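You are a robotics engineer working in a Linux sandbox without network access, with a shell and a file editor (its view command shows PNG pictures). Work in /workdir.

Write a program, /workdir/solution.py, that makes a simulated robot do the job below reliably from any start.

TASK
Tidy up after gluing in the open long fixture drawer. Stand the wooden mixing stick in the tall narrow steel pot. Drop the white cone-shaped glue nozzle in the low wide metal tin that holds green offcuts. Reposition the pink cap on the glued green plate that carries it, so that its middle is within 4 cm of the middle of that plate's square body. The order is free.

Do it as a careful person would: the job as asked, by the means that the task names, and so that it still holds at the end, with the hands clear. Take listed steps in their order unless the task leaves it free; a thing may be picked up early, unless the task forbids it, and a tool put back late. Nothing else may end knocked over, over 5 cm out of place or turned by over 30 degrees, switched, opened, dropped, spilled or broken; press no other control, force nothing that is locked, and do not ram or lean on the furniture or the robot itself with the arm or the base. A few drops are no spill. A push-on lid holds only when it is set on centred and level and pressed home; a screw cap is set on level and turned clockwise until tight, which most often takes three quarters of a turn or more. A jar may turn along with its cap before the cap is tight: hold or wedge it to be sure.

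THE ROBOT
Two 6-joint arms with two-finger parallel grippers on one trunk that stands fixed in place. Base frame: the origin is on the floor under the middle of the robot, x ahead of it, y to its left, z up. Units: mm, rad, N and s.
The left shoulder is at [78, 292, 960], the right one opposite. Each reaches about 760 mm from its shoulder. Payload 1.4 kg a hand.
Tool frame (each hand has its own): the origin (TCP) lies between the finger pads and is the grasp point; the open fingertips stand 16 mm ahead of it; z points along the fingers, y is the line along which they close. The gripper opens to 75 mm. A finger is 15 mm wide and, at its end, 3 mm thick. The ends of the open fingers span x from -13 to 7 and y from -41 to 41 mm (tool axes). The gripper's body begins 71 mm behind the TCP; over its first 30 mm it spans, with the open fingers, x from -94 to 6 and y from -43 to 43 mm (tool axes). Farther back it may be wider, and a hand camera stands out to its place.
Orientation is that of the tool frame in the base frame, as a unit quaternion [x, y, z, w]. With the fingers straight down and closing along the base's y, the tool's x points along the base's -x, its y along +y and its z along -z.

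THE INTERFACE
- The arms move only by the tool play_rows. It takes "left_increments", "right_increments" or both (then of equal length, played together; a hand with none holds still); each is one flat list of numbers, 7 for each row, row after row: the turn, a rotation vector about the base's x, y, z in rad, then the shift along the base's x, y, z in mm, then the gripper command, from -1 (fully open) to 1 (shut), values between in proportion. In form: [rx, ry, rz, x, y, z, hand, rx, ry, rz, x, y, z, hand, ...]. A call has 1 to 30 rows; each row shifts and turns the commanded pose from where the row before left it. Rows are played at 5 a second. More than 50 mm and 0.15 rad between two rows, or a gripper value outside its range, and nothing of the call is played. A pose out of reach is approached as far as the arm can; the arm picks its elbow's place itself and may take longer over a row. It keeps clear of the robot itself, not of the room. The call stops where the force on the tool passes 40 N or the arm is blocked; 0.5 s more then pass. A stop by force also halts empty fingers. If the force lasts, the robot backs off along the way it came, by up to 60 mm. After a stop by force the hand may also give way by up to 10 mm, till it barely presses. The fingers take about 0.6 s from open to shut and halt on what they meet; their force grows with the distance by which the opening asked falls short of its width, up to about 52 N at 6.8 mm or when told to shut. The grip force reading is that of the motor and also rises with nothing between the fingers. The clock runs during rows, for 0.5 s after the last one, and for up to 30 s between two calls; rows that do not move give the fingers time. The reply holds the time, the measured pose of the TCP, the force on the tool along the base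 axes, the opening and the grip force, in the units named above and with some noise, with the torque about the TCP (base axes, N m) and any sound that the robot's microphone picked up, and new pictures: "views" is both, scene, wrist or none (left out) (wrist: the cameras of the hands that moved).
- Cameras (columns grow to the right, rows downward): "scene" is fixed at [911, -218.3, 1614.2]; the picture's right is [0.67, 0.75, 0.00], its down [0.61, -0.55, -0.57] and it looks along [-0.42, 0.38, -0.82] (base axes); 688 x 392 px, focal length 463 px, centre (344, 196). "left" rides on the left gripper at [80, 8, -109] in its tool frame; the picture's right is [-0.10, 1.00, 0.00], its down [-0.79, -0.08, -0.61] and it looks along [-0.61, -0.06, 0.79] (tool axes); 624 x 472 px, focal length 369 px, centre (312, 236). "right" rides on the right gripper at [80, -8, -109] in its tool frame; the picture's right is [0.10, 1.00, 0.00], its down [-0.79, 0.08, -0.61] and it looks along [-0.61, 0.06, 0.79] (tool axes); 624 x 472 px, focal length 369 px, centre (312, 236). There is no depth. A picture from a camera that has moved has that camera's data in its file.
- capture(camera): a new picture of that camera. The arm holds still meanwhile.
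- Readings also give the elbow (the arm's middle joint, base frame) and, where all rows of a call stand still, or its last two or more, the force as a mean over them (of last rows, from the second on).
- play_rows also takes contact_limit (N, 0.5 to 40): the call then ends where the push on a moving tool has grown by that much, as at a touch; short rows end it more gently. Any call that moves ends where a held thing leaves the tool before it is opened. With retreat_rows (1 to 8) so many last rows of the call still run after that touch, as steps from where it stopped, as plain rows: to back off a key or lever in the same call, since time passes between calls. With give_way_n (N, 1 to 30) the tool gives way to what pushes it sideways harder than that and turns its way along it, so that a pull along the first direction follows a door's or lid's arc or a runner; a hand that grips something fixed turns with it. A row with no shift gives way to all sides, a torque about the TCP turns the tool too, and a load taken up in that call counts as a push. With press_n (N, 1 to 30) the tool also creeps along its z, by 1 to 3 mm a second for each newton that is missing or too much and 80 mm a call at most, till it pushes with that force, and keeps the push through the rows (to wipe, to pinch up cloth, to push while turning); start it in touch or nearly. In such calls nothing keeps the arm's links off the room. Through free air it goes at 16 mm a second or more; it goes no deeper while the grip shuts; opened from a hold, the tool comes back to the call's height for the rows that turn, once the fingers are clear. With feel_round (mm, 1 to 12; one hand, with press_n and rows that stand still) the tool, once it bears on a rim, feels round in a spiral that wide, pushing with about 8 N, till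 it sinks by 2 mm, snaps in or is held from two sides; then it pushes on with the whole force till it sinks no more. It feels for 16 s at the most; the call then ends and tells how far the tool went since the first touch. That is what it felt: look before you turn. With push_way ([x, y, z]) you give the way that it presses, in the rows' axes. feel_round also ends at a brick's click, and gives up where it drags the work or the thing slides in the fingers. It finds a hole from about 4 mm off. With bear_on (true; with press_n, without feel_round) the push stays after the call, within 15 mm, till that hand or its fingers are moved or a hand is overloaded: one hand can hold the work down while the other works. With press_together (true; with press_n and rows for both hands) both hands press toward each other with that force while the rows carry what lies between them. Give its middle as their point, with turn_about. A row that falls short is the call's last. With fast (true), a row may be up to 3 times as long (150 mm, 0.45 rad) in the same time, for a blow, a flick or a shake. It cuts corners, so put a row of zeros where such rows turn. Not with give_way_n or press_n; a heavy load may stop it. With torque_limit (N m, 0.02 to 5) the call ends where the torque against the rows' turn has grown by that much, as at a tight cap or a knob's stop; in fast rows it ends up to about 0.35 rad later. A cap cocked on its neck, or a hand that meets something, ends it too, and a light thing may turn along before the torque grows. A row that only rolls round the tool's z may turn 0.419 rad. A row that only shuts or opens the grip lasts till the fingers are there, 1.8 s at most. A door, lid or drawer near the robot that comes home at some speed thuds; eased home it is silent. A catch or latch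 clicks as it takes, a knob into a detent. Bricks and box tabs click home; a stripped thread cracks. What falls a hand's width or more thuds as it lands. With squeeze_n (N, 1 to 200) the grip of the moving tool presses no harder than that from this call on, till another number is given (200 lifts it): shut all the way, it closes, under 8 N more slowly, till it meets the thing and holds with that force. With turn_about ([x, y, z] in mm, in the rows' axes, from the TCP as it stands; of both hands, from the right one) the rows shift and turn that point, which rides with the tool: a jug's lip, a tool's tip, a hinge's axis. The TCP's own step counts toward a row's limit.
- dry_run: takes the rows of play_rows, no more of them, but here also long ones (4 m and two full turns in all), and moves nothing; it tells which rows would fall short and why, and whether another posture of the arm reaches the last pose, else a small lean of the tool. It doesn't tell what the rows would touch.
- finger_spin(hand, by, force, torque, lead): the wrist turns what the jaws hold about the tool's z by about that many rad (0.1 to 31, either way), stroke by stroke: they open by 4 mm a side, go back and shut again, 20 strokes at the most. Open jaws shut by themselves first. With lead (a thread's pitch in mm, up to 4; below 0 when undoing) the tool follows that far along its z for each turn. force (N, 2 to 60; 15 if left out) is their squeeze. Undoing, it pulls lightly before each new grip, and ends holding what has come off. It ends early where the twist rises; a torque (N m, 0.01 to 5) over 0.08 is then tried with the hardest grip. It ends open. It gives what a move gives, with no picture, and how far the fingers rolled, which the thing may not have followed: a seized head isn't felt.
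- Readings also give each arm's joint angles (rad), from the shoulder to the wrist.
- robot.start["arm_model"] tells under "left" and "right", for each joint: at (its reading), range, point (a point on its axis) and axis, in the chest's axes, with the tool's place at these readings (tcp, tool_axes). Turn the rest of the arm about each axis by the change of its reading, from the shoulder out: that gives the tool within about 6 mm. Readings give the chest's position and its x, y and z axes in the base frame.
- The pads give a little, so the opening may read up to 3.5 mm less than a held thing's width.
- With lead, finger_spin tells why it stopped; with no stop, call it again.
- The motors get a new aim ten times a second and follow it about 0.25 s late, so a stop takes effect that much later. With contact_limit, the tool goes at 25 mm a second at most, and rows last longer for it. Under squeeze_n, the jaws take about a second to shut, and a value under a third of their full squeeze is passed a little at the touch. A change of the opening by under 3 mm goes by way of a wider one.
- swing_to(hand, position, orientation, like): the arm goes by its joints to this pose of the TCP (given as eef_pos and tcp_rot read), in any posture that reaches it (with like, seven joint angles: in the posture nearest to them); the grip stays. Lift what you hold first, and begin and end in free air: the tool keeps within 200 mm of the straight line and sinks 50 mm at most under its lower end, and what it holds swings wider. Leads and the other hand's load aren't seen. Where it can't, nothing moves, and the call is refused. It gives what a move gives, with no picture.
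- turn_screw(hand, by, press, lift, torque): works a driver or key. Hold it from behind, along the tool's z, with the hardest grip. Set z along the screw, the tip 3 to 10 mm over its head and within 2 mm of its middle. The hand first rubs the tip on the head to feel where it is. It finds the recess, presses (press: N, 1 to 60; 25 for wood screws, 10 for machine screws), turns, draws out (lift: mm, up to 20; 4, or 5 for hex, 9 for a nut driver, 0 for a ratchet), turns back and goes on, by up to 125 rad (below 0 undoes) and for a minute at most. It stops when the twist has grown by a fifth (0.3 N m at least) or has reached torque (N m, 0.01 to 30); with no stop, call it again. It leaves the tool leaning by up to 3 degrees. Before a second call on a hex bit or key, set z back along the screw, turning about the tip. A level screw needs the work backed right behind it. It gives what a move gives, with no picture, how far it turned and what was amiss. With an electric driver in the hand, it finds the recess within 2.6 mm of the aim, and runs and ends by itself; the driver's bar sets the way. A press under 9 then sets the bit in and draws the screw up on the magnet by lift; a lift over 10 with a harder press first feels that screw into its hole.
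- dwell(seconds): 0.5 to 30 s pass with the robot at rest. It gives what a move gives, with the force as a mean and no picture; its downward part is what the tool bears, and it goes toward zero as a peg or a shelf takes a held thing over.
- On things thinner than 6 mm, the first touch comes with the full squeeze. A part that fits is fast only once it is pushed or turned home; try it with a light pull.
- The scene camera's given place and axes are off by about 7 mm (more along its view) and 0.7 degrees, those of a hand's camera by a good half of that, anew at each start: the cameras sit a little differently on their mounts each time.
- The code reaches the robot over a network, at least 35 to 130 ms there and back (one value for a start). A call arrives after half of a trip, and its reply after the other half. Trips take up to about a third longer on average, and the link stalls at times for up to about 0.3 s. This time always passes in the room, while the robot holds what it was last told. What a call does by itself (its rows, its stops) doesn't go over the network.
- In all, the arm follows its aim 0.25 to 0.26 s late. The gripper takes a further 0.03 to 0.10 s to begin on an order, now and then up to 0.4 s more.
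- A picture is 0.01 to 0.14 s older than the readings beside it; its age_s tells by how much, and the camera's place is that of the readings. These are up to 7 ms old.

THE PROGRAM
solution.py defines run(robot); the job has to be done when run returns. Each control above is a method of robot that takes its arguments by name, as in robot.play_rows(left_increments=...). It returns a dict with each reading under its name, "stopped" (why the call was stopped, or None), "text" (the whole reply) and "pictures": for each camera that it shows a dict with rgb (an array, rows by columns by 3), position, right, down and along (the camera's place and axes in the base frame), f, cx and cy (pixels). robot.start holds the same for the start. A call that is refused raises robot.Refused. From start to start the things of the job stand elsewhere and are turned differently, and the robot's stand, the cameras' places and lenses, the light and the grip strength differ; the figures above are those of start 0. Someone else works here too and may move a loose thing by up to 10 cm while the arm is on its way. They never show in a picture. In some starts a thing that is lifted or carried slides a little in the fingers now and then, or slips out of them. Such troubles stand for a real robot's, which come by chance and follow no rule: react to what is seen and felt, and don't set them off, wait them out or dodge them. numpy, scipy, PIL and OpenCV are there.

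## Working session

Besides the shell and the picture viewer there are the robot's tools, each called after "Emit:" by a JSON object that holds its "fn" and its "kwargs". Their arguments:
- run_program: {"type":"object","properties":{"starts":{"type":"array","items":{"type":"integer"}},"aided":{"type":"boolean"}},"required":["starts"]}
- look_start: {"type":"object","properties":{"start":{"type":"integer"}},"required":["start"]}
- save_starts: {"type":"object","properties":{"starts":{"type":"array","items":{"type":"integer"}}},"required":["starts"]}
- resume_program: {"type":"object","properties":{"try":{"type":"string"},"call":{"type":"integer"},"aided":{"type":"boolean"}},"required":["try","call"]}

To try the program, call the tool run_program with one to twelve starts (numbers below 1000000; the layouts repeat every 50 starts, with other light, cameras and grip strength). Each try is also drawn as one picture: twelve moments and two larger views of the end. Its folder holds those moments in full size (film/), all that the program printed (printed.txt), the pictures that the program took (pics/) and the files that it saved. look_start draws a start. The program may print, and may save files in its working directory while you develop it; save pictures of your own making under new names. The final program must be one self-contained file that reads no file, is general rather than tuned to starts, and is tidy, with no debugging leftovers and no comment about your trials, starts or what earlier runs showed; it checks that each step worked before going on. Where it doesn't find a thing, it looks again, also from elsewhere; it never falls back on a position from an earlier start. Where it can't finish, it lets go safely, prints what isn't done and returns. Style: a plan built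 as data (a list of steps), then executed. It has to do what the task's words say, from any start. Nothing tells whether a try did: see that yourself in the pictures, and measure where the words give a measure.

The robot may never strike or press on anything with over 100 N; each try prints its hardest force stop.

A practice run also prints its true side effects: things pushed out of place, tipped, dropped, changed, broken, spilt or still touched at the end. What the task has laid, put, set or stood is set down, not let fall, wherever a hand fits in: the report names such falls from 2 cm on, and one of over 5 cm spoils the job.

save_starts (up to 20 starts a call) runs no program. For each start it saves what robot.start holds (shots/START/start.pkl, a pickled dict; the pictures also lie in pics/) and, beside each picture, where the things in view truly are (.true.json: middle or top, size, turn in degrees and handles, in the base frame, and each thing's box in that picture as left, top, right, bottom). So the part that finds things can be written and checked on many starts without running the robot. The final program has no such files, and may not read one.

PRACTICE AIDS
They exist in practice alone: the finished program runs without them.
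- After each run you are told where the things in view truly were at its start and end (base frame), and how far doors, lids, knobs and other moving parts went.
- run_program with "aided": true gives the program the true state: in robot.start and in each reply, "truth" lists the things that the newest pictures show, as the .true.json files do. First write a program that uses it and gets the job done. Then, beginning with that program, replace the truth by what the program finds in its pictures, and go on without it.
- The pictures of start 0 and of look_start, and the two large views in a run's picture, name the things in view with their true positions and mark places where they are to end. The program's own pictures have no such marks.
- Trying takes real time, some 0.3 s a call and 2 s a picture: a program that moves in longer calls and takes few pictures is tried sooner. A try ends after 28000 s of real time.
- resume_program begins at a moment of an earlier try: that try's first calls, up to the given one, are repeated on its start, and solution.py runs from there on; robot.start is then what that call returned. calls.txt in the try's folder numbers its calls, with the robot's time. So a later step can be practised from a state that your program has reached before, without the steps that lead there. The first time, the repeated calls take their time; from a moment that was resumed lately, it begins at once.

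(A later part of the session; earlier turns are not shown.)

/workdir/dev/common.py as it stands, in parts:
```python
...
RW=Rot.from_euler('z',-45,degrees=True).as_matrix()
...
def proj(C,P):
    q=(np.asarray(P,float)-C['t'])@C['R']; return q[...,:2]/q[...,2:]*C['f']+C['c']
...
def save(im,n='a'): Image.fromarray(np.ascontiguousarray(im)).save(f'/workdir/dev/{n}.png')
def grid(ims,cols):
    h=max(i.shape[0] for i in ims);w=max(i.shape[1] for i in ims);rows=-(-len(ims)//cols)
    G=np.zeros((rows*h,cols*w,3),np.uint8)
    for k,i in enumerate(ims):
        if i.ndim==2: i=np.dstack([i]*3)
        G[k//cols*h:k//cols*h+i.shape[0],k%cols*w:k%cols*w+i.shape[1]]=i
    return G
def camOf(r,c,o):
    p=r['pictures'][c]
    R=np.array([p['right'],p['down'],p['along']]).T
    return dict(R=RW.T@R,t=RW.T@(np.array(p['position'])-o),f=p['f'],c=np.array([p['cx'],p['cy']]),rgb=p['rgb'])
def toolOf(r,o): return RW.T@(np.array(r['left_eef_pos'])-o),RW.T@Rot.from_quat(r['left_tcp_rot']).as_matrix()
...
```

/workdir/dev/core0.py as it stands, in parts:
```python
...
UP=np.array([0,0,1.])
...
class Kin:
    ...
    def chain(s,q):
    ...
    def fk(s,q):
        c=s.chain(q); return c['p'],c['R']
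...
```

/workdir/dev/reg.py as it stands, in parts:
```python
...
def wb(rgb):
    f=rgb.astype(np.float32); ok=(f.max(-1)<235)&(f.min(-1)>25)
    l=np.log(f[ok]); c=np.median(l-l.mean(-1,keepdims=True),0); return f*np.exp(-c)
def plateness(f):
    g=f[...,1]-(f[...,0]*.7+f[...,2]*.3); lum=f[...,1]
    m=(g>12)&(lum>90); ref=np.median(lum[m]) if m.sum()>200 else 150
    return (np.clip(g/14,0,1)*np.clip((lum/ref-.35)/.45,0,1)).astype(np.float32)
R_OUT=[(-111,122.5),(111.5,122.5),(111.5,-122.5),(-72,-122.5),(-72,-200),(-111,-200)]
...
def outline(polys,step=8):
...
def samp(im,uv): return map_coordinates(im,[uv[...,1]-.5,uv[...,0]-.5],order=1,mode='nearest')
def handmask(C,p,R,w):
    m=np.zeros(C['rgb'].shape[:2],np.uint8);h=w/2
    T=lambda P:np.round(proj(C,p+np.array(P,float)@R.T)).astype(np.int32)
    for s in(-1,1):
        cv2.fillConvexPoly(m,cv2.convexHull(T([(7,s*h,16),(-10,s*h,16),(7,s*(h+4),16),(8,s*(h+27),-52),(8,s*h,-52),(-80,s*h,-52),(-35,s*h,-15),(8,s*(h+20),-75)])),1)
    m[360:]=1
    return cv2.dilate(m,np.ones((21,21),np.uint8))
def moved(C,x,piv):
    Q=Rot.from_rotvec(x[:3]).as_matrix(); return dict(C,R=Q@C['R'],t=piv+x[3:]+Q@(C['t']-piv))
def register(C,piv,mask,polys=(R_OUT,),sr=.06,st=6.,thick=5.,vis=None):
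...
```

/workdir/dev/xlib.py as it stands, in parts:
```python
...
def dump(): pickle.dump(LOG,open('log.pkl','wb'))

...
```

```bash
cd /workdir; cat dev/common.py; cat dev/reg.py; cat dev/x4.py
```

```text
import json,pickle,glob,numpy as np,cv2
from PIL import Image
from scipy.spatial.transform import Rotation as Rot
def truth(s):
    T={}
    for c in ['scene','left','right']:
        for t in json.load(open(f'/workdir/shots/{s}/pics/000_{c}.true.json'))['things']:
            T.setdefault(t['name'],t)
    return T
def start(s): return pickle.load(open(f'/workdir/shots/{s}/start.pkl','rb'))
RW=Rot.from_euler('z',-45,degrees=True).as_matrix()
def origin(s):
    c=np.array(truth(s)['pink cap']['centre'][:2])
    d=RW[:2,:2].T@(c-[653,96.7]); d=np.round(d/50)*50
    return np.r_[np.array([646,4.7])+RW[:2,:2]@d,0]
def camW(s,c='scene'):
    p=start(s)['pictures'][c]
    R=np.array([p['right'],p['down'],p['along']]).T
    return dict(R=RW.T@R,t=RW.T@(np.array(p['position'])-origin(s)),f=p['f'],c=np.array([p['cx'],p['cy']]),rgb=p['rgb'])
def proj(C,P):
    q=(np.asarray(P,float)-C['t'])@C['R']; return q[...,:2]/q[...,2:]*C['f']+C['c']
def ray(C,uv):
    uv=np.asarray(uv,float); d=np.concatenate([(uv-C['c'])/C['f'],np.ones(uv.shape[:-1]+(1,))],-1)@C['R'].T; return d/np.linalg.norm(d,axis=-1,keepdims=True)
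def tri(obs):
    A=np.zeros((3,3));b=np.zeros(3)
    for C,uv in obs:
        d=ray(C,uv);M=np.eye(3)-np.outer(d,d);A+=M;b+=M@C['t']
    P=np.linalg.solve(A,b); return P,[np.round(proj(C,P)-uv,1) for C,uv in obs]
def ortho(C,z,x0,x1,y0,y1,res=1.):
    X,Y=np.meshgrid(np.arange(x0,x1,res),np.arange(y0,y1,res),indexing='ij')
    uv=proj(C,np.stack([X,Y,np.full_like(X,z)],-1)).astype(np.float32)
    return cv2.remap(C['rgb'],uv[...,0]-.5,uv[...,1]-.5,cv2.INTER_CUBIC)
def zoom(rgb,box=None,k=3,step=20):
    h,w=rgb.shape[:2]; x0,y0,x1,y1=box or (0,0,w,h)
    im=cv2.resize(np.ascontiguousarray(rgb[y0:y1,x0:x1]),None,fx=k,fy=k,interpolation=cv2.INTER_CUBIC)
    if step:
        for x in range(-(-x0//step)*step,x1,step):
            cv2.line(im,((x-x0)*k,0),((x-x0)*k,8),(255,255,0),1); cv2.putText(im,str(x),((x-x0)*k-10,20),0,.35,(255,255,0),1)
            for y in range(-(-y0//step)*step,y1,step): cv2.circle(im,((x-x0)*k,(y-y0)*k),1,(0,255,255),-1)
        for y in range(-(-y0//step)*step,y1,step):
            cv2.line(im,(0,(y-y0)*k),(8,(y-y0)*k),(255,255,0),1); cv2.putText(im,str(y),(10,(y-y0)*k+4),0,.35,(255,255,0),1)
    return im
def save(im,n='a'): Image.fromarray(np.ascontiguousarray(im)).save(f'/workdir/dev/{n}.png')
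def grid(ims,cols):
    h=max(i.shape[0] for i in ims);w=max(i.shape[1] for i in ims);rows=-(-len(ims)//cols)
    G=np.zeros((rows*h,cols*w,3),np.uint8)
    for k,i in enumerate(ims):
        if i.ndim==2: i=np.dstack([i]*3)
        G[k//cols*h:k//cols*h+i.shape[0],k%cols*w:k%cols*w+i.shape[1]]=i
    return G
def camOf(r,c,o):
    p=r['pictures'][c]
    R=np.array([p['right'],p['down'],p['along']]).T
    return dict(R=RW.T@R,t=RW.T@(np.array(p['position'])-o),f=p['f'],c=np.array([p['cx'],p['cy']]),rgb=p['rgb'])
def toolOf(r,o): return RW.T@(np.array(r['left_eef_pos'])-o),RW.T@Rot.from_quat(r['left_tcp_rot']).as_matrix()
np.set_printoptions(precision=2,suppress=True,linewidth=200)
import sys; sys.path.insert(0,'/workdir/dev')
from common import *
from scipy.optimize import least_squares
from scipy.ndimage import map_coordinates
def wb(rgb):
    f=rgb.astype(np.float32); ok=(f.max(-1)<235)&(f.min(-1)>25)
    l=np.log(f[ok]); c=np.median(l-l.mean(-1,keepdims=True),0); return f*np.exp(-c)
def plateness(f):
    g=f[...,1]-(f[...,0]*.7+f[...,2]*.3); lum=f[...,1]
    m=(g>12)&(lum>90); ref=np.median(lum[m]) if m.sum()>200 else 150
    return (np.clip(g/14,0,1)*np.clip((lum/ref-.35)/.45,0,1)).astype(np.float32)
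R_OUT=[(-111,122.5),(111.5,122.5),(111.5,-122.5),(-72,-122.5),(-72,-200),(-111,-200)]
L_OUT=[(-111,215),(-111,537),(-72,537),(-72,460),(111.5,460),(111.5,215)]
def outline(polys,step=8):
    P=[];N=[];I=[];k=0
    for poly in polys:
        poly=np.array(poly,float)
        for a,b in zip(poly,np.roll(poly,-1,0)):
            l=np.linalg.norm(b-a);d=(b-a)/l
            for t in np.arange(7,l-6,step): P.append([*(a+d*t),803.5]);N.append([-d[1],d[0],0]);I.append(k)
            k+=1
    return np.array(P),np.array(N),np.array(I)
def samp(im,uv): return map_coordinates(im,[uv[...,1]-.5,uv[...,0]-.5],order=1,mode='nearest')
def handmask(C,p,R,w):
    m=np.zeros(C['rgb'].shape[:2],np.uint8);h=w/2
    T=lambda P:np.round(proj(C,p+np.array(P,float)@R.T)).astype(np.int32)
    for s in(-1,1):
        cv2.fillConvexPoly(m,cv2.convexHull(T([(7,s*h,16),(-10,s*h,16),(7,s*(h+4),16),(8,s*(h+27),-52),(8,s*h,-52),(-80,s*h,-52),(-35,s*h,-15),(8,s*(h+20),-75)])),1)
    m[360:]=1
    return cv2.dilate(m,np.ones((21,21),np.uint8))
def moved(C,x,piv):
    Q=Rot.from_rotvec(x[:3]).as_matrix(); return dict(C,R=Q@C['R'],t=piv+x[3:]+Q@(C['t']-piv))
def register(C,piv,mask,polys=(R_OUT,),sr=.06,st=6.,thick=5.,vis=None):
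    f=wb(C['rgb']);F=plateness(f);h,w=F.shape
    P,N,I=outline(polys); P=P.copy(); P[((C['t']-P)*N).sum(1)>0,2]-=thick
    def seen(c):
        uv=proj(c,P);z=(P-c['t'])@c['R'][:,2]; ok=(z>40)&(uv[:,0]>4)&(uv[:,0]<w-4)&(uv[:,1]>4)&(uv[:,1]<h-4)
        ok[ok]=mask[uv[ok,1].astype(int),uv[ok,0].astype(int)]==0
        d=proj(c,P+np.cross(N,[0,0,1]))-uv; n=np.c_[d[:,1],-d[:,0]];n/=np.linalg.norm(n,axis=1)[:,None]
        n*=np.sign(((proj(c,P+N)-uv)*n).sum(1))[:,None]
        return uv,n,ok
    x=np.zeros(6);S=np.r_[[sr]*3,[st]*3]
    for rng_,bl in[(45,5),(25,3),(12,2),(6,1),(4,1)]:
        uv,n,ok=seen(moved(C,x,piv)); t=np.arange(-rng_-8,rng_+8.1,.5)
        if ok.sum()<10: return None
        from scipy.ndimage import gaussian_filter1d as g1
        pts=uv[ok,None]+n[ok,None]*t[:,None]
        pr=samp(F,pts); D=-g1(pr,bl*2,axis=1,order=1)*bl*2*2.5
        D[:,np.abs(t)>rng_]=0; D*=1-samp(mask.astype(np.float32),pts)
        k=(D*np.exp(-.5*(t/rng_/1.5)**2)).argmax(1); s=D[np.arange(len(k)),k]; good=s>.3
        tg=(uv[ok]+n[ok]*t[k][:,None])[good];Pn=P[ok][good];nn=n[ok][good]
        if good.sum()<10: return None
        sg=max(1,rng_/6)
        def res(x):
            r=((proj(moved(C,x,piv),Pn)-tg)*nn).sum(1)/sg
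            return np.r_[np.sign(r)*np.sqrt(np.log1p(r*r))*.6,x/S]
        o=least_squares(res,x,x_scale=S);x=o.x
    r=((proj(moved(C,x,piv),Pn)-tg)*nn).sum(1)
    cov=np.linalg.inv(o.jac.T@o.jac)
    if vis is not None:
        for a in uv[ok]: cv2.circle(vis,tuple(a.astype(int)),1,(255,0,0),-1)
        for a in tg: cv2.circle(vis,tuple(a.astype(int)),1,(0,0,255),-1)
    return x,cov,r,I[ok][good]
if __name__=='__main__':
    L=pickle.load(open('runs/004_start0/log.pkl','rb'));ims=[]
    for r in L:
        C=camOf(r,'left',r['o']);p,R=toolOf(r,r['o']);m=handmask(C,p,R,r['left_width']);v=C['rgb'].copy();v[m>0]//=2
        o=register(C,p,m,vis=v);ims.append(v[:380])
        if o: x,cov,res,I=o;print(r['tag'],'rot(tool)',np.degrees(R.T@x[:3]),'t',x[3:],'sd',np.degrees(np.sqrt(np.diag(cov))[:3]),np.sqrt(np.diag(cov))[3:],len(res),np.median(abs(res)).round(2))
        if r['tag']=='v3': oo=ortho(moved(C,x,p),803,-130,130,-220,560,.5)
    save(grid(ims[3:9],3)); save(oo,'b')
RW=Rot.from_euler('z',-45,degrees=True).as_matrix()
BOX=np.array([((-329,-238,700),(-323,537,866)),((-323,-230,700),(160,530,760)),((-323,-230,700),(160,530,840)),
((63,-760,866),(93,600,896)),((63,-175,896),(93,-145,1600)),((93,-40,870),(110,50,940))],float)
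S=[(0,s*40,12,5) for s in(-1,1)]+[(x,s*52,z,14) for s in(-1,1) for x in(-5,-45,-82) for z in(-50,-80)]+[(-44,0,z,31) for z in(-110,-140,-170)]+[(x,5,-121,7) for x in(0,30,60)]+[(87,8,-118,18)]
S=np.array(S,float)
def sdf(P):
    c=BOX.mean(1);h=(BOX[:,1]-BOX[:,0])/2
    d=np.abs(P[...,None,:]-c)-h; return (np.linalg.norm(np.maximum(d,0),axis=-1)+np.minimum(d.max(-1),0)).min(-1)
def run(robot):
    K=Kin(robot.start);rng=np.random.default_rng(int(robot.start['pictures']['left']['f']*10))
    T={t['name']:t for t in robot.start['truth']}
    c=np.array(T['pink cap']['centre'][:2]);d=np.round(RW[:2,:2].T@(c-[653,96.7])/50)*50
    o=np.r_[np.array([646,4.7])+RW[:2,:2]@d,0]
    r=robot.start
    if r['right_eef_pos'][1]>-200:
        d=(np.array([230,-330,1026])-r['right_eef_pos'])/8; r=robot.play_rows(right_increments=[0,0,0,*d,-1]*8)
    rp=np.array(r['right_eef_pos'])+[20,0,120]
    def clear(q):
        c=K.chain(q);P=c['p'][:,None]+np.einsum('nij,kj->nki',c['R'],S[:,:3])
        P=np.concatenate([P,np.stack([c['w4'],c['w5']+c['ax']*65,(c['w4']+c['el'])/2],1)],1);rad=np.r_[S[:,3],45,42,45]
        D=np.minimum(sdf((P-o)@RW),np.linalg.norm(P-rp,axis=-1)-190)
        D=np.minimum(D,P[...,0]-110)
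        return (D-rad).min(1)
    Q=rng.uniform([0,0,.6,-.8,.3,-1.8],[1.1,1.3,2.2,1.4,2.85,1.8],(300000,6))
    p,R=K.fk(Q);cp=p+R@[80,8,-109];look=R@unit([-.45,-.06,.89])
    hit=(cp+look*((803-cp[:,2])/look[:,2])[:,None]-o)@RW
    ok=(look[:,2]<-.4)&(np.hypot(hit[:,0]+30,hit[:,1]+10)<60)&(cp[:,2]<1080)&(cp[:,2]>900)
    Q=Q[ok];Q=Q[clear(Q)>20];print(len(Q))
    q=np.array(r['left_joint angles'])[[0,1,3,4,5,6]];cp,cR=K.fk(q);LOG=[];done=[q]
    for i in range(18):
        cand=Q[rng.choice(len(Q),30)];nov=np.linalg.norm(cand[:,None]-np.array(done),axis=-1).min(1)
        for g in cand[np.argsort(-nov)]:
            if clear(np.linspace(q,g,20)[1:]).min()>12: break
        else: continue
        n=2
        while True:
            P,Rs=K.fk(np.linspace(q,g,n+1));P[0],Rs[0]=cp,cR;dp=np.diff(P,axis=0);dr=Rot.from_matrix(Rs[1:]@Rs[:-1].transpose(0,2,1)).as_rotvec()
            if np.linalg.norm(dp,axis=1).max()<35 and np.linalg.norm(dr,axis=1).max()<.13: break
            n+=1
        rows=np.c_[dr,dp,-np.ones(n)];rows=np.r_[rows,[[0]*6+[-1]]]
        for k in range(0,len(rows),30):
            r=robot.play_rows(left_increments=rows[k:k+30].ravel().tolist(),**({'views':'wrist'} if k+30>=len(rows) else {}))
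            ex=[l for l in r['text'].split('\n') if not l.startswith(('t:','left_','right_','chest','left joints'))]
            if ex or r['stopped']: break
        qm=np.array(r['left_joint angles'])[[0,1,3,4,5,6]]
        if ex: print(i,g,ex)
        if ex or r['stopped']: q=qm
        else: q=g
        cp,cR=K.fk(q);done.append(g)
        if r['pictures']: LOG.append(dict(r,tag=str(i),o=o,goal=g))
    pickle.dump([dict(robot.start,tag='s',o=o)]+LOG,open('log.pkl','wb'))
```

```bash
cd /workdir; cat dev/plan0.py; cat dev/t2.py; cat dev/vl.py
```

```text
import sys; sys.path.insert(0,'/workdir/dev')
from common import *
from kin import *
BOX=np.array([((-329,-238,700),(-323,537,866)),((-323,-230,700),(160,530,760)),
((-111,-122,760),(111,122,804)),((-111,-200,798),(-72,-122,804)),((-111,205,760),(111,530,804)),
((63,-760,866),(93,600,896)),((63,-175,896),(93,-145,1600)),((93,-40,870),(110,50,940)),
((-146,-110,760),(-100,-88,798)),((-146,100,760),(-100,125,798))],float)
def hand(w):
    S=[];h=w/2
    for s in(-1,1):
        for z,xs,t in[(-15,(2,-22),5),(-30,(0,-20,-40),8),(-50,(-3,-30,-55,-82),11)]:
            S+=[(x,s*(h+t),z,t) for x in xs]
        S+=[(x,s*max(h+12,30),-80,16) for x in(-10,-44,-80)]
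    S+=[(x,0,-82,18) for x in(-10,-44,-80)]+[(-44,0,z,31) for z in(-110,-140,-170)]+[(x,5,-121,7) for x in(0,20,40,60)]+[(87,8,-118,18)]
    return np.array(S,float)
def sdf(P,cyl):
    c=BOX.mean(1);h=(BOX[:,1]-BOX[:,0])/2
    d=np.abs(P[...,None,:]-c)-h; D=(np.linalg.norm(np.maximum(d,0),axis=-1)+np.minimum(d.max(-1),0)).min(-1)
    for x,y,r,top in cyl:
        a=np.hypot(P[...,0]-x,P[...,1]-y)-r;b=P[...,2]-top
        D=np.minimum(D,np.hypot(np.maximum(a,0),np.maximum(b,0))+np.minimum(np.maximum(a,b),0))
    return D
class W:
    def __init__(s,st):
        s.S=start(st);s.a=Arm(s.S);s.o=origin(st);T=truth(st);w=lambda n:RW.T@(np.array(T[n]['centre'])-s.o)
        s.pot,s.tin,s.cap=w('stick pot'),w('scrap tin'),w('pink cap')
        s.cyl=[(*s.pot[:2],28,835),(*s.tin[:2],45,810),(*s.cap[:2],37,828)]
    def ev(s,p,R,w,cyl=None):
        q,slack=s.a.ik(p@RW.T+s.o,RW@R)
        jm=np.minimum(q-s.a.range[:,0],s.a.range[:,1]-q).min(-1)
        H=hand(w);P=p[...,None,:]+np.einsum('...ij,kj->...ki',R,H[:,:3])
        cl=(sdf(P,s.cyl if cyl is None else cyl)-H[:,3]+(-0.06*np.linalg.norm(H[:,:3],axis=1))).min(-1)
        return q,slack,jm,cl
def fr(z,y):
    z=unit(z);y=unit(y-z*(y*z).sum(-1,keepdims=True));return np.stack([np.cross(y,z),y,z],-1)
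def grasps(axis,tilts,leans):
    # axis: direction from the grip to the end that goes down
    out=[];side=np.cross([0,0,1],axis)
    for sg in(1,-1):
      for t in tilts:
        for l in leans:
            z=np.sin(np.radians(t))*axis+np.cos(np.radians(t))*np.array([0,0,-1.])
            R=Rot.from_rotvec(axis*np.radians(l)).as_matrix()@fr(z,side*sg); out.append((sg,t,l,R))
    return out
def score(q,slack,jm,cl): return np.minimum(np.minimum(slack*1.5,jm*150),cl+8)
def places(dt,leans,n=24):
    # orientations that put the tool-frame direction dt at a lean from straight down
    Rs=[];L=[]
    R0=Rot.align_vectors([[0,0,-1]],[dt])[0]
    for l in leans:
        for b in (np.arange(0,360,30) if l else [0]):
            Q=Rot.from_rotvec(np.radians(l)*np.array([np.cos(np.radians(b)),np.sin(np.radians(b)),0]))
            Rs.append((Q*Rot.from_euler('z',np.arange(n)*360/n,degrees=True)*R0).as_matrix());L+=[l]*n
    return np.concatenate(Rs),np.array(L)
if __name__=='__main__':
  np.set_printoptions(precision=2,suppress=True,linewidth=200)
  for st in [0,1,2,3,6,21,27,23]:
    w=W(st);print('start',st)
    for name,c,z,opts,reach,depth,tgt,leans,op in [('stick',(-77,-105.5),818,[(1,-40),(-1,40)],115,765,w.pot,[0,10,20],25),('noz base-down',(-202,-32),775,[(1,5)],40,770,w.tin,[0,20,40,55],35),('noz tip-down',(-202,-32),775,[(-1,28)],70,770,w.tin,[0,20,40,55],35)]:
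      for sg,off in opts:
        res=[]
        ax=np.array([0,sg,0.]);p=np.array([c[0],c[1]+off,z])
        for g,t,l,R in grasps(ax,range(-45,61,15),[-30,-20,-10,0,10,20,30]):
            e=w.ev(p,R,op); s1=score(*e)
            if s1<0: continue
            Rs,L=places(R.T@ax,leans);d=Rs@(R.T@ax)
            mid=np.array([tgt[0],tgt[1],800 if name=='stick' else 790]); P=mid+d*((depth-mid[2])/d[:,2:]-reach)
            e2=w.ev(P,Rs,op); s2=score(*e2)-L*.1; k=s2.argmax()
            res.append((min(s1,s2[k])-abs(l)*.2,g,t,l,s1,s2[k],L[k],e[0],e2[0][k]))
        res.sort(key=lambda r:-r[0])
        for r in res[:1]: print('  ',name,sg,'%.1f g%d tilt %d lean %d s1 %.0f s2 %.0f L %d'%r[:7],r[7],r[8])
import sys; sys.path.insert(0,'/workdir/dev')
from common import *
BOX=[((-312,-250,730),(-306,560,885)),  # front panel
((-306,-245,730),(-262,555,775)),
((-262,-245,750),(190,555,760)),
((-111,-122,798),(111,122,804)),((-111,-200,798),(-72,-122,804)),
((100,-250,890),(145,600,935)),((100,-250,935),(145,-205,1500))]
def draw(C,im,k,boxes,col=(255,0,0)):
    for lo,hi in boxes:
        P=np.array([[[lo,hi][i>>a&1][a] for a in range(3)] for i in range(8)],float)
        for i in range(8):
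            for a in range(3):
                if not i>>a&1:
                    L=np.linspace(P[i],P[i|1<<a],30); ok=((L-C['t'])@C['R'][:,2])>30
                    if ok.sum()>1: cv2.polylines(im,[np.round(proj(C,L[ok])*k).astype(np.int32)],False,col,1,cv2.LINE_AA)
if __name__=='__main__':
  ims=[]
  for s in [1,22,6,9]:
    C=camW(s); im=zoom(C['rgb'],k=2,step=40); ims.append(im)
  save(grid(ims[:2],1)); save(grid(ims[2:],1),'b')
import sys; sys.path.insert(0,'/workdir/dev')
from common import *
L=pickle.load(open(glob.glob(f'runs/{sys.argv[1]}_*/log.pkl')[0],'rb'))
idx=[int(a) for a in sys.argv[2:]]
ims=[]
for i in idx:
    im=L[abs(i)]['pictures']['left' if i>=0 else 'scene']['rgb'][:392].copy(); cv2.putText(im,f"{i} {L[abs(i)]['tag']}",(5,15),0,.5,(255,255,0),1); ims.append(im[:,:624])
save(grid(ims,3))
```

```bash
cd /workdir; cat > dev/c1.py <<'E'
import sys; sys.path.insert(0,'/workdir/dev')
from reg import *
out={}
for run in ['007_start1','008_start0','008_start2','008_start3','008_start20']:
    L=pickle.load(open(f'runs/{run}/log.pkl','rb'));ims=[];print(run);D=[]
    for r in L:
        C=camOf(r,'left',r['o']);p,R=toolOf(r,r['o']);m=handmask(C,p,R,r['left_width']);v=C['rgb'].copy();v[m>0]//=2
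        o=register(C,p,m,vis=v,sr=.08,st=10);cv2.putText(v,r['tag'],(5,25),0,1,(255,255,0),2);ims.append(cv2.resize(v[:380],None,fx=.6,fy=.6))
        q=np.array(r['left_joint angles'])[[0,1,3,4,5,6]]
        if o:
            x,cov,res,I=o;print(r['tag'],q,'rot',np.degrees(R.T@x[:3]),'t',x[3:],'sd',np.degrees(np.sqrt(np.diag(cov))[:3]).max().round(1),np.sqrt(np.diag(cov))[3:].max().round(1),len(res),np.median(abs(res)).round(2))
    save(grid(ims,4),'c_'+run)
E
time python dev/c1.py
```

```text
007_start1
s [0.21 0.15 1.48 1.52 1.56 0.21] rot [ 2.4  -2.76 -1.47] t [ 3.95  2.92 -0.78] sd 1.3 8.8 23 0.07
0 [ 0.48  0.91  0.92  0.76  1.52 -1.79] rot [-3.65 -0.31 -1.04] t [ 2.07 -3.3   6.18] sd 0.7 3.0 48 0.03
1 [0.44 0.47 1.72 0.14 1.63 1.51] rot [ 3.3   1.29 -0.93] t [-2.02 -1.5   8.01] sd 0.6 5.9 67 0.03
2 [ 0.76  0.65  1.44  0.56  2.34 -0.41] rot [ 0.02 -3.52 -3.26] t [ 0.69  4.15 -3.26] sd 0.6 3.9 75 0.11
3 [ 0.15  0.41  1.85  0.03  1.31 -1.35] rot [-3.98 -2.34 -0.38] t [ 0.04 -3.95  7.6 ] sd 0.4 2.2 86 0.03
4 [0.43 0.9  0.69 1.15 1.52 0.86] rot [ 3.37 -1.59 -1.01] t [ 0.76  1.01 -0.18] sd 0.4 2.8 76 0.05
5 [ 0.25  0.88  0.71  1.2   1.38 -0.53] rot [-0.47 -4.07 -0.08] t [ 1.69  0.97 -0.44] sd 0.7 4.5 77 0.16
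6 [0.1  0.67 1.38 0.53 1.07 0.69] rot [ 3.33 -1.22  0.8 ] t [-2.1   3.42  3.13] sd 0.5 3.2 80 0.06
7 [0.09 0.99 0.75 0.93 0.74 1.32] rot [2.63 0.78 1.71] t [-5.64 -3.72  2.79] sd 0.4 2.2 99 0.06
8 [0.77 0.75 0.94 1.17 2.19 0.14] rot [ 1.43 -2.36 -2.9 ] t [ 1.61 -3.65 -2.3 ] sd 0.4 3.0 86 0.05
9 [ 0.37  0.66  1.4   0.43  1.4  -0.31] rot [-0.28 -4.06 -0.34] t [-0.35 -0.11  4.98] sd 0.4 2.1 92 0.46
10 [ 0.54  0.42  1.44  0.72  1.79 -1.04] rot [-2.79 -2.79 -1.95] t [ 4.54 -4.15  1.68] sd 0.4 3.0 91 0.06
11 [ 0.74  1.05  0.7   0.93  2.23 -0.91] rot [-1.83 -2.69 -3.16] t [ 1.5  -1.37 -3.82] sd 0.4 2.5 83 0.1
12 [ 0.64  0.73  1.44  0.17  2.12 -1.15] rot [-2.7  -2.81 -2.65] t [ 0.47 -2.87  3.2 ] sd 0.4 2.7 78 0.02
13 [0.51 0.76 1.14 0.61 1.61 1.74] rot [ 2.88  1.67 -1.02] t [-0.66 -3.36  5.72] sd 0.4 1.9 87 0.04
14 [ 0.33  0.9   0.88  0.88  1.25 -1.16] rot [-3.15 -2.53  0.23] t [ 1.54 -4.78  4.79] sd 0.4 2.7 83 0.08
15 [0.45 0.6  1.35 0.67 1.74 0.5 ] rot [ 2.66 -2.84 -1.57] t [2.75 1.39 0.33] sd 0.3 2.5 82 0.45
008_start0
s [0.4  0.04 1.6  1.5  1.58 0.4 ] rot [ 0.2   1.67 -1.44] t [-3.98  0.92 -1.1 ] sd 1.5 9.7 27 0.46
0 [ 0.94  0.56  1.92 -0.16  2.62 -1.48] rot [ 1.29 -0.87  1.24] t [  2.7   12.93 -10.33] sd 0.3 1.8 88 0.04
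1 [ 0.33  0.96  0.65  1.22  1.2  -1.18] rot [ 1.89  0.13 -1.91] t [-6.42  1.22 -5.27] sd 0.3 1.5 87 0.07
2 [0.31 0.32 1.74 0.47 1.31 1.71] rot [-2.64 -0.06 -1.43] t [-0.9   2.59 -5.39] sd 0.7 4.9 66 0.04
3 [ 0.33  0.26  1.72  0.58  1.5  -1.48] rot [ 2.33 -0.49 -1.19] t [-4.13  1.29 -9.79] sd 0.4 2.1 104 0.03
4 [0.72 0.88 0.8  1.28 2.02 1.74] rot [-2.86  0.12  0.07] t [-3.01  9.82 -6.34] sd 0.5 2.0 71 0.05
5 [0.05 1.06 0.8  1.14 0.69 0.52] rot [ 0.35  1.42 -2.86] t [-1.19  6.37  1.44] sd 0.4 1.9 89 0.04
6 [ 0.87  0.29  1.64  0.88  2.28 -0.44] rot [1.73 1.28 0.49] t [-3.51  9.42 -9.43] sd 0.5 3.1 85 0.04
7 [ 0.93  1.13  0.7   1.15  2.69 -0.89] rot [ 1.99 -0.14  1.21] t [-0.76 13.73 -7.55] sd 0.6 2.6 49 0.02
8 [0.85 0.37 1.62 0.81 2.12 0.93] rot [-1.07  1.85  0.82] t [-7.32  5.78 -6.36] sd 0.3 2.5 93 0.42
9 [0.9  0.87 0.82 1.36 2.34 0.36] rot [-0.    2.12  0.71] t [-4.47  9.09 -6.21] sd 0.4 2.8 83 0.09
10 [0.33 0.06 2.01 0.45 1.24 0.38] rot [ 0.02  1.88 -1.69] t [-4.89  3.56 -7.28] sd 0.4 3.0 90 0.47
11 [ 0.72  0.96  0.82  0.95  2.01 -1.78] rot [ 2.02 -0.68 -0.41] t [-4.66 13.63  2.45] sd 1.6 4.3 48 0.07
12 [ 0.39  0.78  0.76  1.29  1.64 -0.11] rot [ 1.17  1.99 -0.61] t [-3.57  1.97 -5.87] sd 0.5 3.1 97 0.37
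13 [0.05 1.15 0.66 1.18 0.62 1.75] rot [-1.03  0.17 -2.86] t [ 0.97  4.37 -0.67] sd 0.3 1.4 95 0.04
14 [ 0.37  0.5   1.61  0.41  1.39 -0.64] rot [ 1.99  1.11 -1.43] t [-8.31  4.87 -8.65] sd 0.3 1.9 100 0.44
15 [ 0.73  0.58  1.46  0.56  2.22 -1.19] rot [ 2.62 -0.42  0.44] t [ -1.99   9.36 -10.92] sd 0.4 1.8 80 0.06
16 [ 0.09  0.39  2.13 -0.34  1.09 -1.76] rot [ 1.5  -1.03 -2.17] t [ -3.59   2.29 -12.76] sd 0.2 1.8 108 0.05
17 [0.29 0.65 1.13 0.92 1.19 0.87] rot [-1.1  1.5 -2. ] t [-2.83  6.24 -4.64] sd 0.4 2.0 81 0.05
008_start2
s [0.44 0.12 1.51 1.51 1.57 0.45] rot [-2.11 -0.74  1.73] t [-3.18  2.77  0.88] sd 1.5 7.3 43 0.44
0 [ 0.65  0.73  1.34  0.7   1.89 -1.76] rot [0.25 1.79 1.9 ] t [-2.73  0.22  4.65] sd 1.6 4.8 42 0.04
1 [ 0.64  0.13  1.93  0.59  2.03 -0.51] rot [-1.51  0.91  2.73] t [-3.17  0.15  2.37] sd 0.6 4.4 76 0.12
2 [0.08 0.32 1.97 0.26 0.74 1.76] rot [-1.58 -2.33  0.94] t [ 0.73  1.59 -0.98] sd 0.4 2.4 90 0.03
3 [0.68 1.   0.61 1.3  2.07 1.09] rot [-2.3  -1.35  2.53] t [-1.08  1.27  3.19] sd 0.5 1.5 72 0.04
4 [ 0.48  0.97  0.68  1.19  1.61 -0.72] rot [-0.79  2.17  2.46] t [-0.71 -0.78  3.43] sd 0.4 1.6 81 0.14
5 [0.05 0.74 1.29 0.87 0.76 0.4 ] rot [-2.39  0.07  1.32] t [-2.49 -0.6  -4.13] sd 0.4 2.0 84 0.49
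6 [ 0.13  0.89  0.78  1.22  1.01 -1.71] rot [1.16 1.78 1.26] t [-2.1   2.17  1.01] sd 0.4 2.0 78 0.01
7 [0.76 0.09 1.9  0.52 1.89 1.7 ] rot [-1.33 -2.    2.69] t [-3.27  2.79 -0.44] sd 0.4 2.7 99 0.09
8 [ 0.24  0.24  2.19 -0.17  1.31 -1.33] rot [0.31 0.96 1.25] t [-2.95  0.55 -5.73] sd 0.4 1.9 82 0.24
9 [ 0.1   0.48  1.66  0.44  1.14 -0.56] rot [-0.78  1.19  1.77] t [-4.09  0.78 -2.76] sd 0.3 1.6 91 0.44
10 [0.81 0.61 1.31 1.09 2.31 0.19] rot [-2.55 -0.06  2.78] t [-0.73 -1.32  6.25] sd 0.5 2.5 81 0.34
11 [0.33 0.29 1.89 0.3  1.31 0.82] rot [-2.3  -0.53  2.05] t [-4.09  0.78 -3.75] sd 0.4 2.6 79 0.15
12 [0.28 1.02 0.72 1.26 1.15 1.49] rot [-0.77 -1.86  2.05] t [-2.75 -0.    7.17] sd 2.1 5.5 62 0.08
13 [0.46 0.67 1.24 0.89 1.43 1.11] rot [-2.61 -1.4   1.95] t [-2.55  2.97 -0.86] sd 0.8 3.4 59 0.03
14 [ 0.26  0.62  1.21  0.87  1.28 -1.19] rot [0.08 2.13 1.85] t [-2.36 -1.92  0.49] sd 0.4 1.9 94 0.08
15 [ 0.79  0.29  1.97  0.26  2.17 -1.44] rot [0.05 1.74 2.77] t [-2.95 -0.71  2.62] sd 0.7 3.0 74 0.05
16 [ 0.14  0.4   1.75  0.36  1.12 -1.77] rot [0.95 1.33 1.37] t [-3.41 -1.22 -1.64] sd 0.3 2.0 91 0.04
17 [0.3  0.83 0.71 1.34 1.46 0.23] rot [-2.59  0.51  1.76] t [-2.72  0.98  2.03] sd 0.4 1.9 88 0.02
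008_start3
s [0.68 0.12 1.51 1.5  1.57 0.68] rot [-1.56  2.8  -0.84] t [-1.57 -0.01 -1.64] sd 3.6 10.0 10 0.09
0 [ 0.05  0.11  2.09  0.03  1.07 -1.72] rot [ 2.7  -1.24 -3.04] t [  4.07  -1.54 -17.28] sd 0.3 2.5 118 0.07
1 [ 0.59  1.    0.65  0.99  1.95 -1.69] rot [ 3.19 -0.3   0.35] t [ -5.25   3.44 -12.97] sd 0.9 3.3 74 0.07
2 [0.48 0.43 1.8  0.15 1.54 1.43] rot [-4.29  1.08 -0.73] t [-3.95  5.19 -6.13] sd 0.7 6.9 64 0.09
3 [0.08 0.99 0.79 0.91 0.74 1.33] rot [-2.88  0.23 -4.24] t [ 3.06  5.26 -1.74] sd 1.1 7.1 69 0.03
4 [ 0.1   0.65  1.07  1.03  1.19 -0.62] rot [ 2.25  1.33 -2.76] t [-3.07  0.24 -9.56] sd 0.3 2.4 104 0.14
5 [ 0.84  0.33  2.06 -0.17  2.32 -1.51] rot [ 2.01 -0.49  1.3 ] t [  1.12  13.06 -18.41] sd 0.4 2.1 113 0.47
6 [0.57 0.95 0.6  1.21 1.63 0.37] rot [-0.76  3.61 -0.54] t [-5.02  8.53 -4.7 ] sd 0.4 2.2 87 0.47
7 [ 0.65  0.35  1.83  0.27  1.95 -0.33] rot [ 1.21  2.35 -0.12] t [ -6.51   7.92 -12.8 ] sd 0.7 3.7 72 0.25
8 [ 0.47  0.62  1.59  0.18  1.68 -1.6 ] rot [ 3.04 -0.91 -0.85] t [ -4.33   3.06 -17.19] sd 0.4 1.7 84 0.06
9 [ 0.11  0.9   0.86  0.94  0.95 -1.78] rot [ 2.07 -1.13 -3.55] t [ -6.42  -1.73 -10.57] sd 0.3 2.0 103 0.15
10 [0.11 0.63 1.26 0.91 0.94 0.65] rot [-1.16  1.99 -3.06] t [ 2.1   3.49 -6.17] sd 0.4 2.6 91 0.06
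11 [ 0.68  0.69  1.21  0.6   1.9  -0.78] rot [ 2.2   1.73 -0.26] t [ -4.7    7.03 -13.86] sd 0.4 2.4 90 0.1
12 [0.2  0.4  1.97 0.09 0.9  0.84] rot [-1.65  1.79 -2.88] t [ 3.66  6.9  -9.2 ] sd 0.4 2.0 105 0.47
13 [0.43 0.22 1.7  0.69 1.39 0.16] rot [ 0.14  3.23 -1.65] t [-6.68  9.73 -6.45] sd 0.7 4.5 82 0.33
14 [0.81 0.63 0.91 1.29 1.92 1.33] rot [-3.11  1.11  0.1 ] t [-3.74 16.16 -7.01] sd 0.4 3.5 92 0.07
15 [ 0.81  0.7   1.03  1.12  2.17 -0.07] rot [0.13 2.58 0.57] t [-3.42 10.62 -8.61] sd 0.4 2.2 83 0.07
16 [ 0.67  1.03  0.62  1.07  2.16 -0.92] rot [2.72 2.62 0.98] t [-2.42 -0.45 -4.02] sd 1.0 7.0 53 0.04
17 [0.86 0.22 1.48 0.98 1.85 1.16] rot [-3.11  1.29 -0.27] t [-3.25 15.32 -9.32] sd 0.3 4.0 103 0.44
008_start20
s [0.39 0.03 1.61 1.51 1.58 0.39] rot [ 3.73 -2.56  1.2 ] t [ 2.97  1.35 -0.48] sd 1.4 8.3 35 0.06
0 [ 0.48  0.51  1.61  0.41  1.74 -1.64] rot [-3.35 -1.94  0.47] t [ 1.04 -6.44 -1.6 ] sd 0.6 2.5 67 0.06
1 [ 0.57  0.25  2.17 -0.09  1.77  1.34] rot [3.81 0.12 0.88] t [ 1.92 -0.85  8.16] sd 0.5 6.9 73 0.1
2 [0.55 0.95 0.76 1.05 1.75 1.29] rot [ 3.62 -0.34  0.59] t [ 6.77 -2.69 -0.2 ] sd 0.6 2.1 62 0.03
3 [ 0.07  0.82  0.79  1.37  0.97 -0.59] rot [-0.3  -4.69  3.02] t [ 1.86 -6.76 -3.43] sd 0.4 2.6 103 0.1
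4 [ 0.82  0.82  0.71  1.35  2.1  -0.27] rot [ 1.15 -4.09 -0.51] t [ 2.83 -8.09 -9.65] sd 0.4 2.8 101 0.07
5 [ 0.65  0.35  1.84  0.27  1.96 -0.33] rot [ 1.15 -4.74  0.26] t [ 2.09 -5.07  0.85] sd 0.4 1.9 86 0.39
6 [0.01 0.78 1.19 1.   0.69 0.65] rot [ 3.06 -1.89  4.15] t [ 1.04 -4.35  0.63] sd 0.4 2.1 97 0.07
7 [0.12 0.08 2.07 0.35 0.96 0.8 ] rot [ 3.89 -2.17  3.23] t [ 2.12 -1.85  2.23] sd 0.4 2.9 82 0.07
8 [ 0.13  0.88  0.79  1.21  1.01 -1.71] rot [-3.2  -1.76  2.6 ] t [-2.03 -3.51  2.82] sd 0.6 6.6 73 0.05
9 [ 0.72  0.89  0.9   0.82  2.18 -1.43] rot [-1.96 -2.68 -0.47] t [ 2.02 -4.26 -6.67] sd 0.5 2.0 79 0.02
10 [ 0.09  0.39  2.14 -0.35  1.08 -1.76] rot [-3.8  -1.66  2.61] t [-0.94 -9.6   6.04] sd 0.4 2.4 87 0.26
11 [ 0.02  0.1   1.83  0.89  1.02 -0.39] rot [ 0.24 -5.15  2.87] t [ 0.68 -5.9  -1.22] sd 0.5 4.1 98 0.11
12 [ 0.7   0.46  2.05 -0.32  2.16 -1.54] rot [-2.82 -2.41 -0.57] t [ 0.36 -3.17  0.92] sd 0.4 1.9 89 0.11
13 [ 0.4   0.59  1.3   0.85  1.41 -0.24] rot [ 1.1  -4.77  1.86] t [ 3.64 -5.81 -1.25] sd 0.4 2.1 103 0.41
14 [ 0.82  0.58  1.38  0.84  2.31 -0.56] rot [ 0.26 -3.87 -1.39] t [  1.94  -3.73 -11.09] sd 0.4 2.0 90 0.04
15 [0.66 0.34 1.68 0.56 1.7  1.58] rot [3.23 0.64 0.89] t [ 5.22 -4.87  3.85] sd 0.4 2.5 98 0.06
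16 [0.04 1.15 0.67 1.17 0.62 1.75] rot [2.25 1.05 3.87] t [-3.3  -4.84  1.19] sd 0.3 1.5 98 0.04
17 [0.67 0.52 1.46 0.79 2.06 0.32] rot [ 2.7  -3.35 -0.47] t [ 4.39 -3.57 -5.98] sd 0.4 1.8 90 0.18
real	0m23.448s
user	0m22.803s
sys	0m0.752s
```

```bash
cd /workdir; cat > dev/c2.py <<'E'
import sys; sys.path.insert(0,'/workdir/dev')
from reg import *
from scipy.ndimage import gaussian_filter1d as g1
def matches(C,mask,polys=(R_OUT,),thick=5.):
    F=plateness(wb(C['rgb']));h,w=F.shape
    P,N,I=outline(polys); P=P.copy(); P[((C['t']-P)*N).sum(1)>0,2]-=thick
    uv=proj(C,P);z=(P-C['t'])@C['R'][:,2]; ok=(z>40)&(uv[:,0]>4)&(uv[:,0]<w-4)&(uv[:,1]>4)&(uv[:,1]<h-4)
    ok[ok]=mask[uv[ok,1].astype(int),uv[ok,0].astype(int)]==0
    d=proj(C,P+np.cross(N,[0,0,1]))-uv; n=np.c_[d[:,1],-d[:,0]];n/=np.linalg.norm(n,axis=1)[:,None]
    n*=np.sign(((proj(C,P+N)-uv)*n).sum(1))[:,None]
    t=np.arange(-10,10.01,.1);pts=uv[ok,None]+n[ok,None]*t[:,None]
    D=-g1(samp(F,pts),10,axis=1,order=1)*25;D[:,abs(t)>3]=0;k=D.argmax(1);g=(D.max(1)>.3)&(abs(t[k])<2.9)
    return P[ok][g],(uv[ok]+n[ok]*t[k][:,None])[g],n[ok][g],N[ok][g],I[ok][g]
out={}
for run in ['007_start1','008_start0','008_start2','008_start3','008_start20']:
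    L=pickle.load(open(f'runs/{run}/log.pkl','rb'));D=[]
    for r in L:
        C=camOf(r,'left',r['o']);p,R=toolOf(r,r['o']);m=handmask(C,p,R,r['left_width'])
        o=register(C,p,m,sr=.08,st=10)
        if not o: continue
        c=dict(C);c.pop('rgb')
        D.append(dict(q=np.array(r['left_joint angles'])[[0,1,3,4,5,6]],goal=r.get('goal'),C=c,p=p,R=R,m=matches(moved(C,o[0],p),m),x=o[0],cov=o[1],o=r['o']))
    st={k:v for k,v in L[0].items() if k!='pictures'}
    out[run]=(st,D)
pickle.dump(out,open('dev/cal.pkl','wb'))
E
python dev/c2.py; cat > dev/c3.py <<'E'
import sys; sys.path.insert(0,'/workdir/dev')
from common import *
from core0 import Kin,UP
from scipy.optimize import least_squares
out=pickle.load(open('dev/cal.pkl','rb'))
def torques(K,q):
    c=K.chain(q);rad=c['rad']
    hand=c['p']-c['R'][:,2]*110-c['R'][:,0]*35
    ms=[(c['sh']+c['el'])/2,(c['el']+c['w4'])/2,c['w4'],hand];m=[1,.8,.6,.9]
    t1=sum(mi*((x-c['sh'])@rad) for mi,x in zip(m,ms));t2=sum(mi*((x-c['el'])@rad) for mi,x in zip(m[1:],ms[1:]));t3=m[3]*((hand-c['w4'])@rad)
    return np.array([t1,t2,t3])/100
def pose(K,d,x):
    q=d['q']+x[:6]
    q=q+np.r_[0,x[16:19]*torques(K,d['q']),0,0]+x[19:25]*d['sg']
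    p0,R0=K.fk(d['q']);p1,R1=K.fk(q)
    p0=RW.T@(p0-d['o']);p1=RW.T@(p1-d['o']);R0=RW.T@R0;R1=RW.T@R1
    Q=R1@R0.T;p=d['p']+p1-p0;R=Q@d['R']
    Qb=Rot.from_rotvec([0,0,x[15]]).as_matrix();p=Qb@p+x[12:15];R=Qb@R
    tc=d['R'].T@(d['C']['t']-d['p'])+x[6:9];Rc=Rot.from_rotvec(x[9:12]).as_matrix()@d['R'].T@d['C']['R']
    return p,R,dict(d['C'],R=R@Rc,t=p+R@tc,f=d['C']['f']*(1+x[25]))
def fit(K,D,S,extra=None):
    act=S>0
    def full(y): x=np.zeros(len(S));x[act]=y;return x
    def rr(x): return [((proj(pose(K,d,x)[2],d['m'][0])-d['m'][1])*d['m'][2]).sum(1) for d in D]
    def res(y,rob):
        r=np.concatenate(rr(full(y)))
        return np.r_[np.sign(r)*np.sqrt(np.log1p(r*r))*.5 if rob else r*.3,y/S[act]]
    o=least_squares(res,np.zeros(act.sum()),x_scale=S[act],args=(0,));o=least_squares(res,o.x,x_scale=S[act],args=(1,))
    return full(o.x),rr(full(o.x))
if __name__=='__main__':
  for run,(st,D) in out.items():
    K=Kin(st);print(run);prev=None
    for d in D:
        d['sg']=np.zeros(6) if prev is None else np.sign(d['q']-prev);prev=d['q']
    base=np.r_[[.05]*6,[3]*3,[.01]*3,1,1,1,.003,[0]*3,[0]*6,0]
    for name,ch in[('off',{}),('sag',{(16,19):.01}),('sag+back',{(16,19):.01,(19,25):.01}),('all',{(16,19):.01,(19,25):.01,(25,26):.01,(12,15):10,(15,16):.02})]:
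        S=base.copy()
        for (a,b),v in ch.items(): S[a:b]=v
        x,r=fit(K,D,S);a=abs(np.concatenate(r))
        print(' %-9s med %.2f p90 %.2f'%(name,np.median(a),np.percentile(a,90)),'dq',np.degrees(x[:6]),'cam',x[6:9],np.degrees(x[9:12]),'base',x[12:15],'%.2f'%np.degrees(x[15]),'sag',np.degrees(x[16:19]),'bk',np.degrees(x[19:25]),'f %.3f'%x[25])
E
time python dev/c3.py
```

```text
007_start1
 off       med 0.84 p90 2.86 dq [-0.36  0.16 -0.76 -2.11 -1.85  0.98] cam [4.79 0.27 0.22] [-0.53 -0.7  -0.05] base [-7.62 -1.86 -0.47] -0.34 sag [0. 0. 0.] bk [0. 0. 0. 0. 0. 0.] f 0.000
 sag       med 0.67 p90 2.35 dq [-0.24 -2.85  2.2  -2.77 -1.61  0.82] cam [3.84 1.22 2.03] [-0.29 -0.67 -0.1 ] base [-4.59 -1.16 -1.9 ] -0.20 sag [ 0.15 -0.15 -0.29] bk [0. 0. 0. 0. 0. 0.] f 0.000
 sag+back  med 0.60 p90 1.85 dq [-0.27 -3.    2.88 -3.42 -1.6   0.96] cam [2.7  0.99 1.96] [-0.31 -0.64 -0.06] base [-4.74 -1.36 -1.82] -0.15 sag [ 0.16 -0.17 -0.32] bk [-0.11 -0.29 -0.27  0.03 -0.02  0.08] f 0.000
 all       med 0.43 p90 1.50 dq [-0.3  -1.48  0.7  -3.59 -1.62  0.74] cam [1.82 1.06 3.58] [-0.34 -0.29 -0.05] base [-12.95  -4.99  -2.07] 0.09 sag [ 0.09 -0.04  0.18] bk [-0.12 -0.11 -0.08  0.02 -0.01  0.06] f 0.009
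008_start0
 off       med 0.70 p90 2.63 dq [-0.9  -0.01  0.61  1.68 -1.08  0.53] cam [ 1.94 -1.05  3.01] [-0.1  -0.44  0.05] base [ 4.9   2.31 -0.52] -0.23 sag [0. 0. 0.] bk [0. 0. 0. 0. 0. 0.] f 0.000
 sag       med 0.79 p90 2.31 dq [-0.96  0.77 -1.14  1.64 -1.18  0.42] cam [ 2.72 -0.85  4.67] [-0.08 -0.62  0.02] base [2.74 1.57 0.42] -0.21 sag [-0.03  0.22  0.31] bk [0. 0. 0. 0. 0. 0.] f 0.000
 sag+back  med 0.64 p90 2.11 dq [-1.    1.16 -1.95  2.02 -1.25  0.54] cam [ 2.46 -1.36  1.96] [-0.16 -0.53  0.05] base [2.83 2.12 0.17] -0.38 sag [-0.02  0.26  0.16] bk [-0.14 -0.05  0.02 -0.01  0.01  0.1 ] f 0.000
 all       med 0.57 p90 2.14 dq [-0.76 -0.48 -0.99  2.53 -1.22  0.46] cam [ 2.83 -0.24 -0.24] [-0.   -0.61 -0.04] base [ 7.64  6.01 -5.46] -0.29 sag [ 0.04  0.22 -0.08] bk [-0.18 -0.06 -0.02 -0.04 -0.03  0.08] f -0.002
008_start2
 off       med 0.74 p90 2.44 dq [ 0.5  -0.19  0.6   0.59  2.02 -1.56] cam [ 0.94 -0.94 -0.58] [-0.33 -0.44  0.13] base [2.56 0.66 0.88] 0.08 sag [0. 0. 0.] bk [0. 0. 0. 0. 0. 0.] f 0.000
 sag       med 0.60 p90 2.23 dq [ 0.46 -0.34  0.32  0.41  1.93 -1.63] cam [ 0.46 -0.58  0.41] [-0.25 -0.33  0.1 ] base [1.14 0.19 0.8 ] 0.06 sag [0.02 0.   0.66] bk [0. 0. 0. 0. 0. 0.] f 0.000
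 sag+back  med 0.47 p90 1.74 dq [ 0.45  0.32  0.28  0.71  1.93 -1.62] cam [ 0.61 -0.81 -3.05] [-0.32 -0.29  0.14] base [ 1.96  0.58 -0.04] 0.04 sag [ 0.   -0.09  0.51] bk [-0.14 -0.06 -0.02 -0.   -0.01 -0.1 ] f 0.000
 all       med 0.45 p90 1.73 dq [ 0.44 -0.31  0.53  1.09  1.94 -1.62] cam [ 0.2  -0.91 -3.85] [-0.34 -0.3   0.16] base [ 4.37  1.3  -2.73] 0.03 sag [ 0.03 -0.11  0.37] bk [-0.14 -0.06 -0.02 -0.01 -0.   -0.1 ] f -0.004
008_start3
 off       med 0.81 p90 2.29 dq [-0.68  0.04  0.82  2.33 -0.5   1.39] cam [-2.2  -2.31  6.4 ] [-0.23 -0.44  0.17] base [5.03 2.95 1.65] -0.50 sag [0. 0. 0.] bk [0. 0. 0. 0. 0. 0.] f 0.000
 sag       med 0.78 p90 2.38 dq [-0.7   0.22  0.34  2.38 -0.55  1.37] cam [-1.08 -2.09  5.41] [-0.23 -0.47  0.16] base [5.27 3.05 1.62] -0.51 sag [0.   0.04 0.19] bk [0. 0. 0. 0. 0. 0.] f 0.000
 sag+back  med 0.60 p90 2.03 dq [-0.73  0.39  0.19  2.32 -0.57  1.27] cam [-1.57 -1.86  6.14] [-0.15 -0.51  0.12] base [4.8  3.02 1.53] -0.55 sag [-0.01  0.07  0.08] bk [-0.14 -0.03 -0.02  0.01 -0.03  0.01] f 0.000
 all       med 0.50 p90 1.82 dq [-0.53 -1.1   1.04  2.65 -0.61  1.39] cam [ 0.08 -2.17  0.62] [-0.21 -0.46  0.12] base [ 9.62  7.66 -2.14] -0.59 sag [ 0.07  0.04 -0.04] bk [-0.1  -0.05 -0.    0.04  0.   -0.06] f 0.006
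008_start20
 off       med 0.74 p90 2.30 dq [-0.12 -0.12  0.41 -3.58 -1.87 -0.95] cam [ 1.94 -2.57 10.13] [ 0.14 -1.21  0.29] base [-12.67  -3.76   1.24] -0.12 sag [0. 0. 0.] bk [0. 0. 0. 0. 0. 0.] f 0.000
 sag       med 0.75 p90 2.55 dq [-0.16 -2.62  2.22 -3.53 -1.91 -1.07] cam [ 1.83 -3.62  5.89] [-0.17 -1.11  0.3 ] base [-5.77 -2.04 -2.15] 0.04 sag [ 0.15 -0.07 -0.28] bk [0. 0. 0. 0. 0. 0.] f 0.000
 sag+back  med 0.58 p90 2.27 dq [-0.19 -1.95  1.44 -3.31 -1.91 -1.04] cam [ 2.98 -3.21  4.8 ] [-0.06 -1.36  0.28] base [-5.37 -1.82 -2.02] 0.01 sag [ 0.12  0.   -0.37] bk [-0.15 -0.06 -0.02  0.05 -0.06 -0.17] f 0.000
 all       med 0.51 p90 1.45 dq [-0.19 -0.09  0.46 -4.08 -1.84 -1.1 ] cam [ 1.59 -2.85 10.89] [ 0.09 -1.15  0.25] base [-16.2   -6.1    2.93] 0.13 sag [ 0.02 -0.02  0.14] bk [-0.03 -0.08 -0.02  0.02  0.04 -0.1 ] f 0.006
real	7m50.729s
user	8m38.126s
sys	0m0.766s
```

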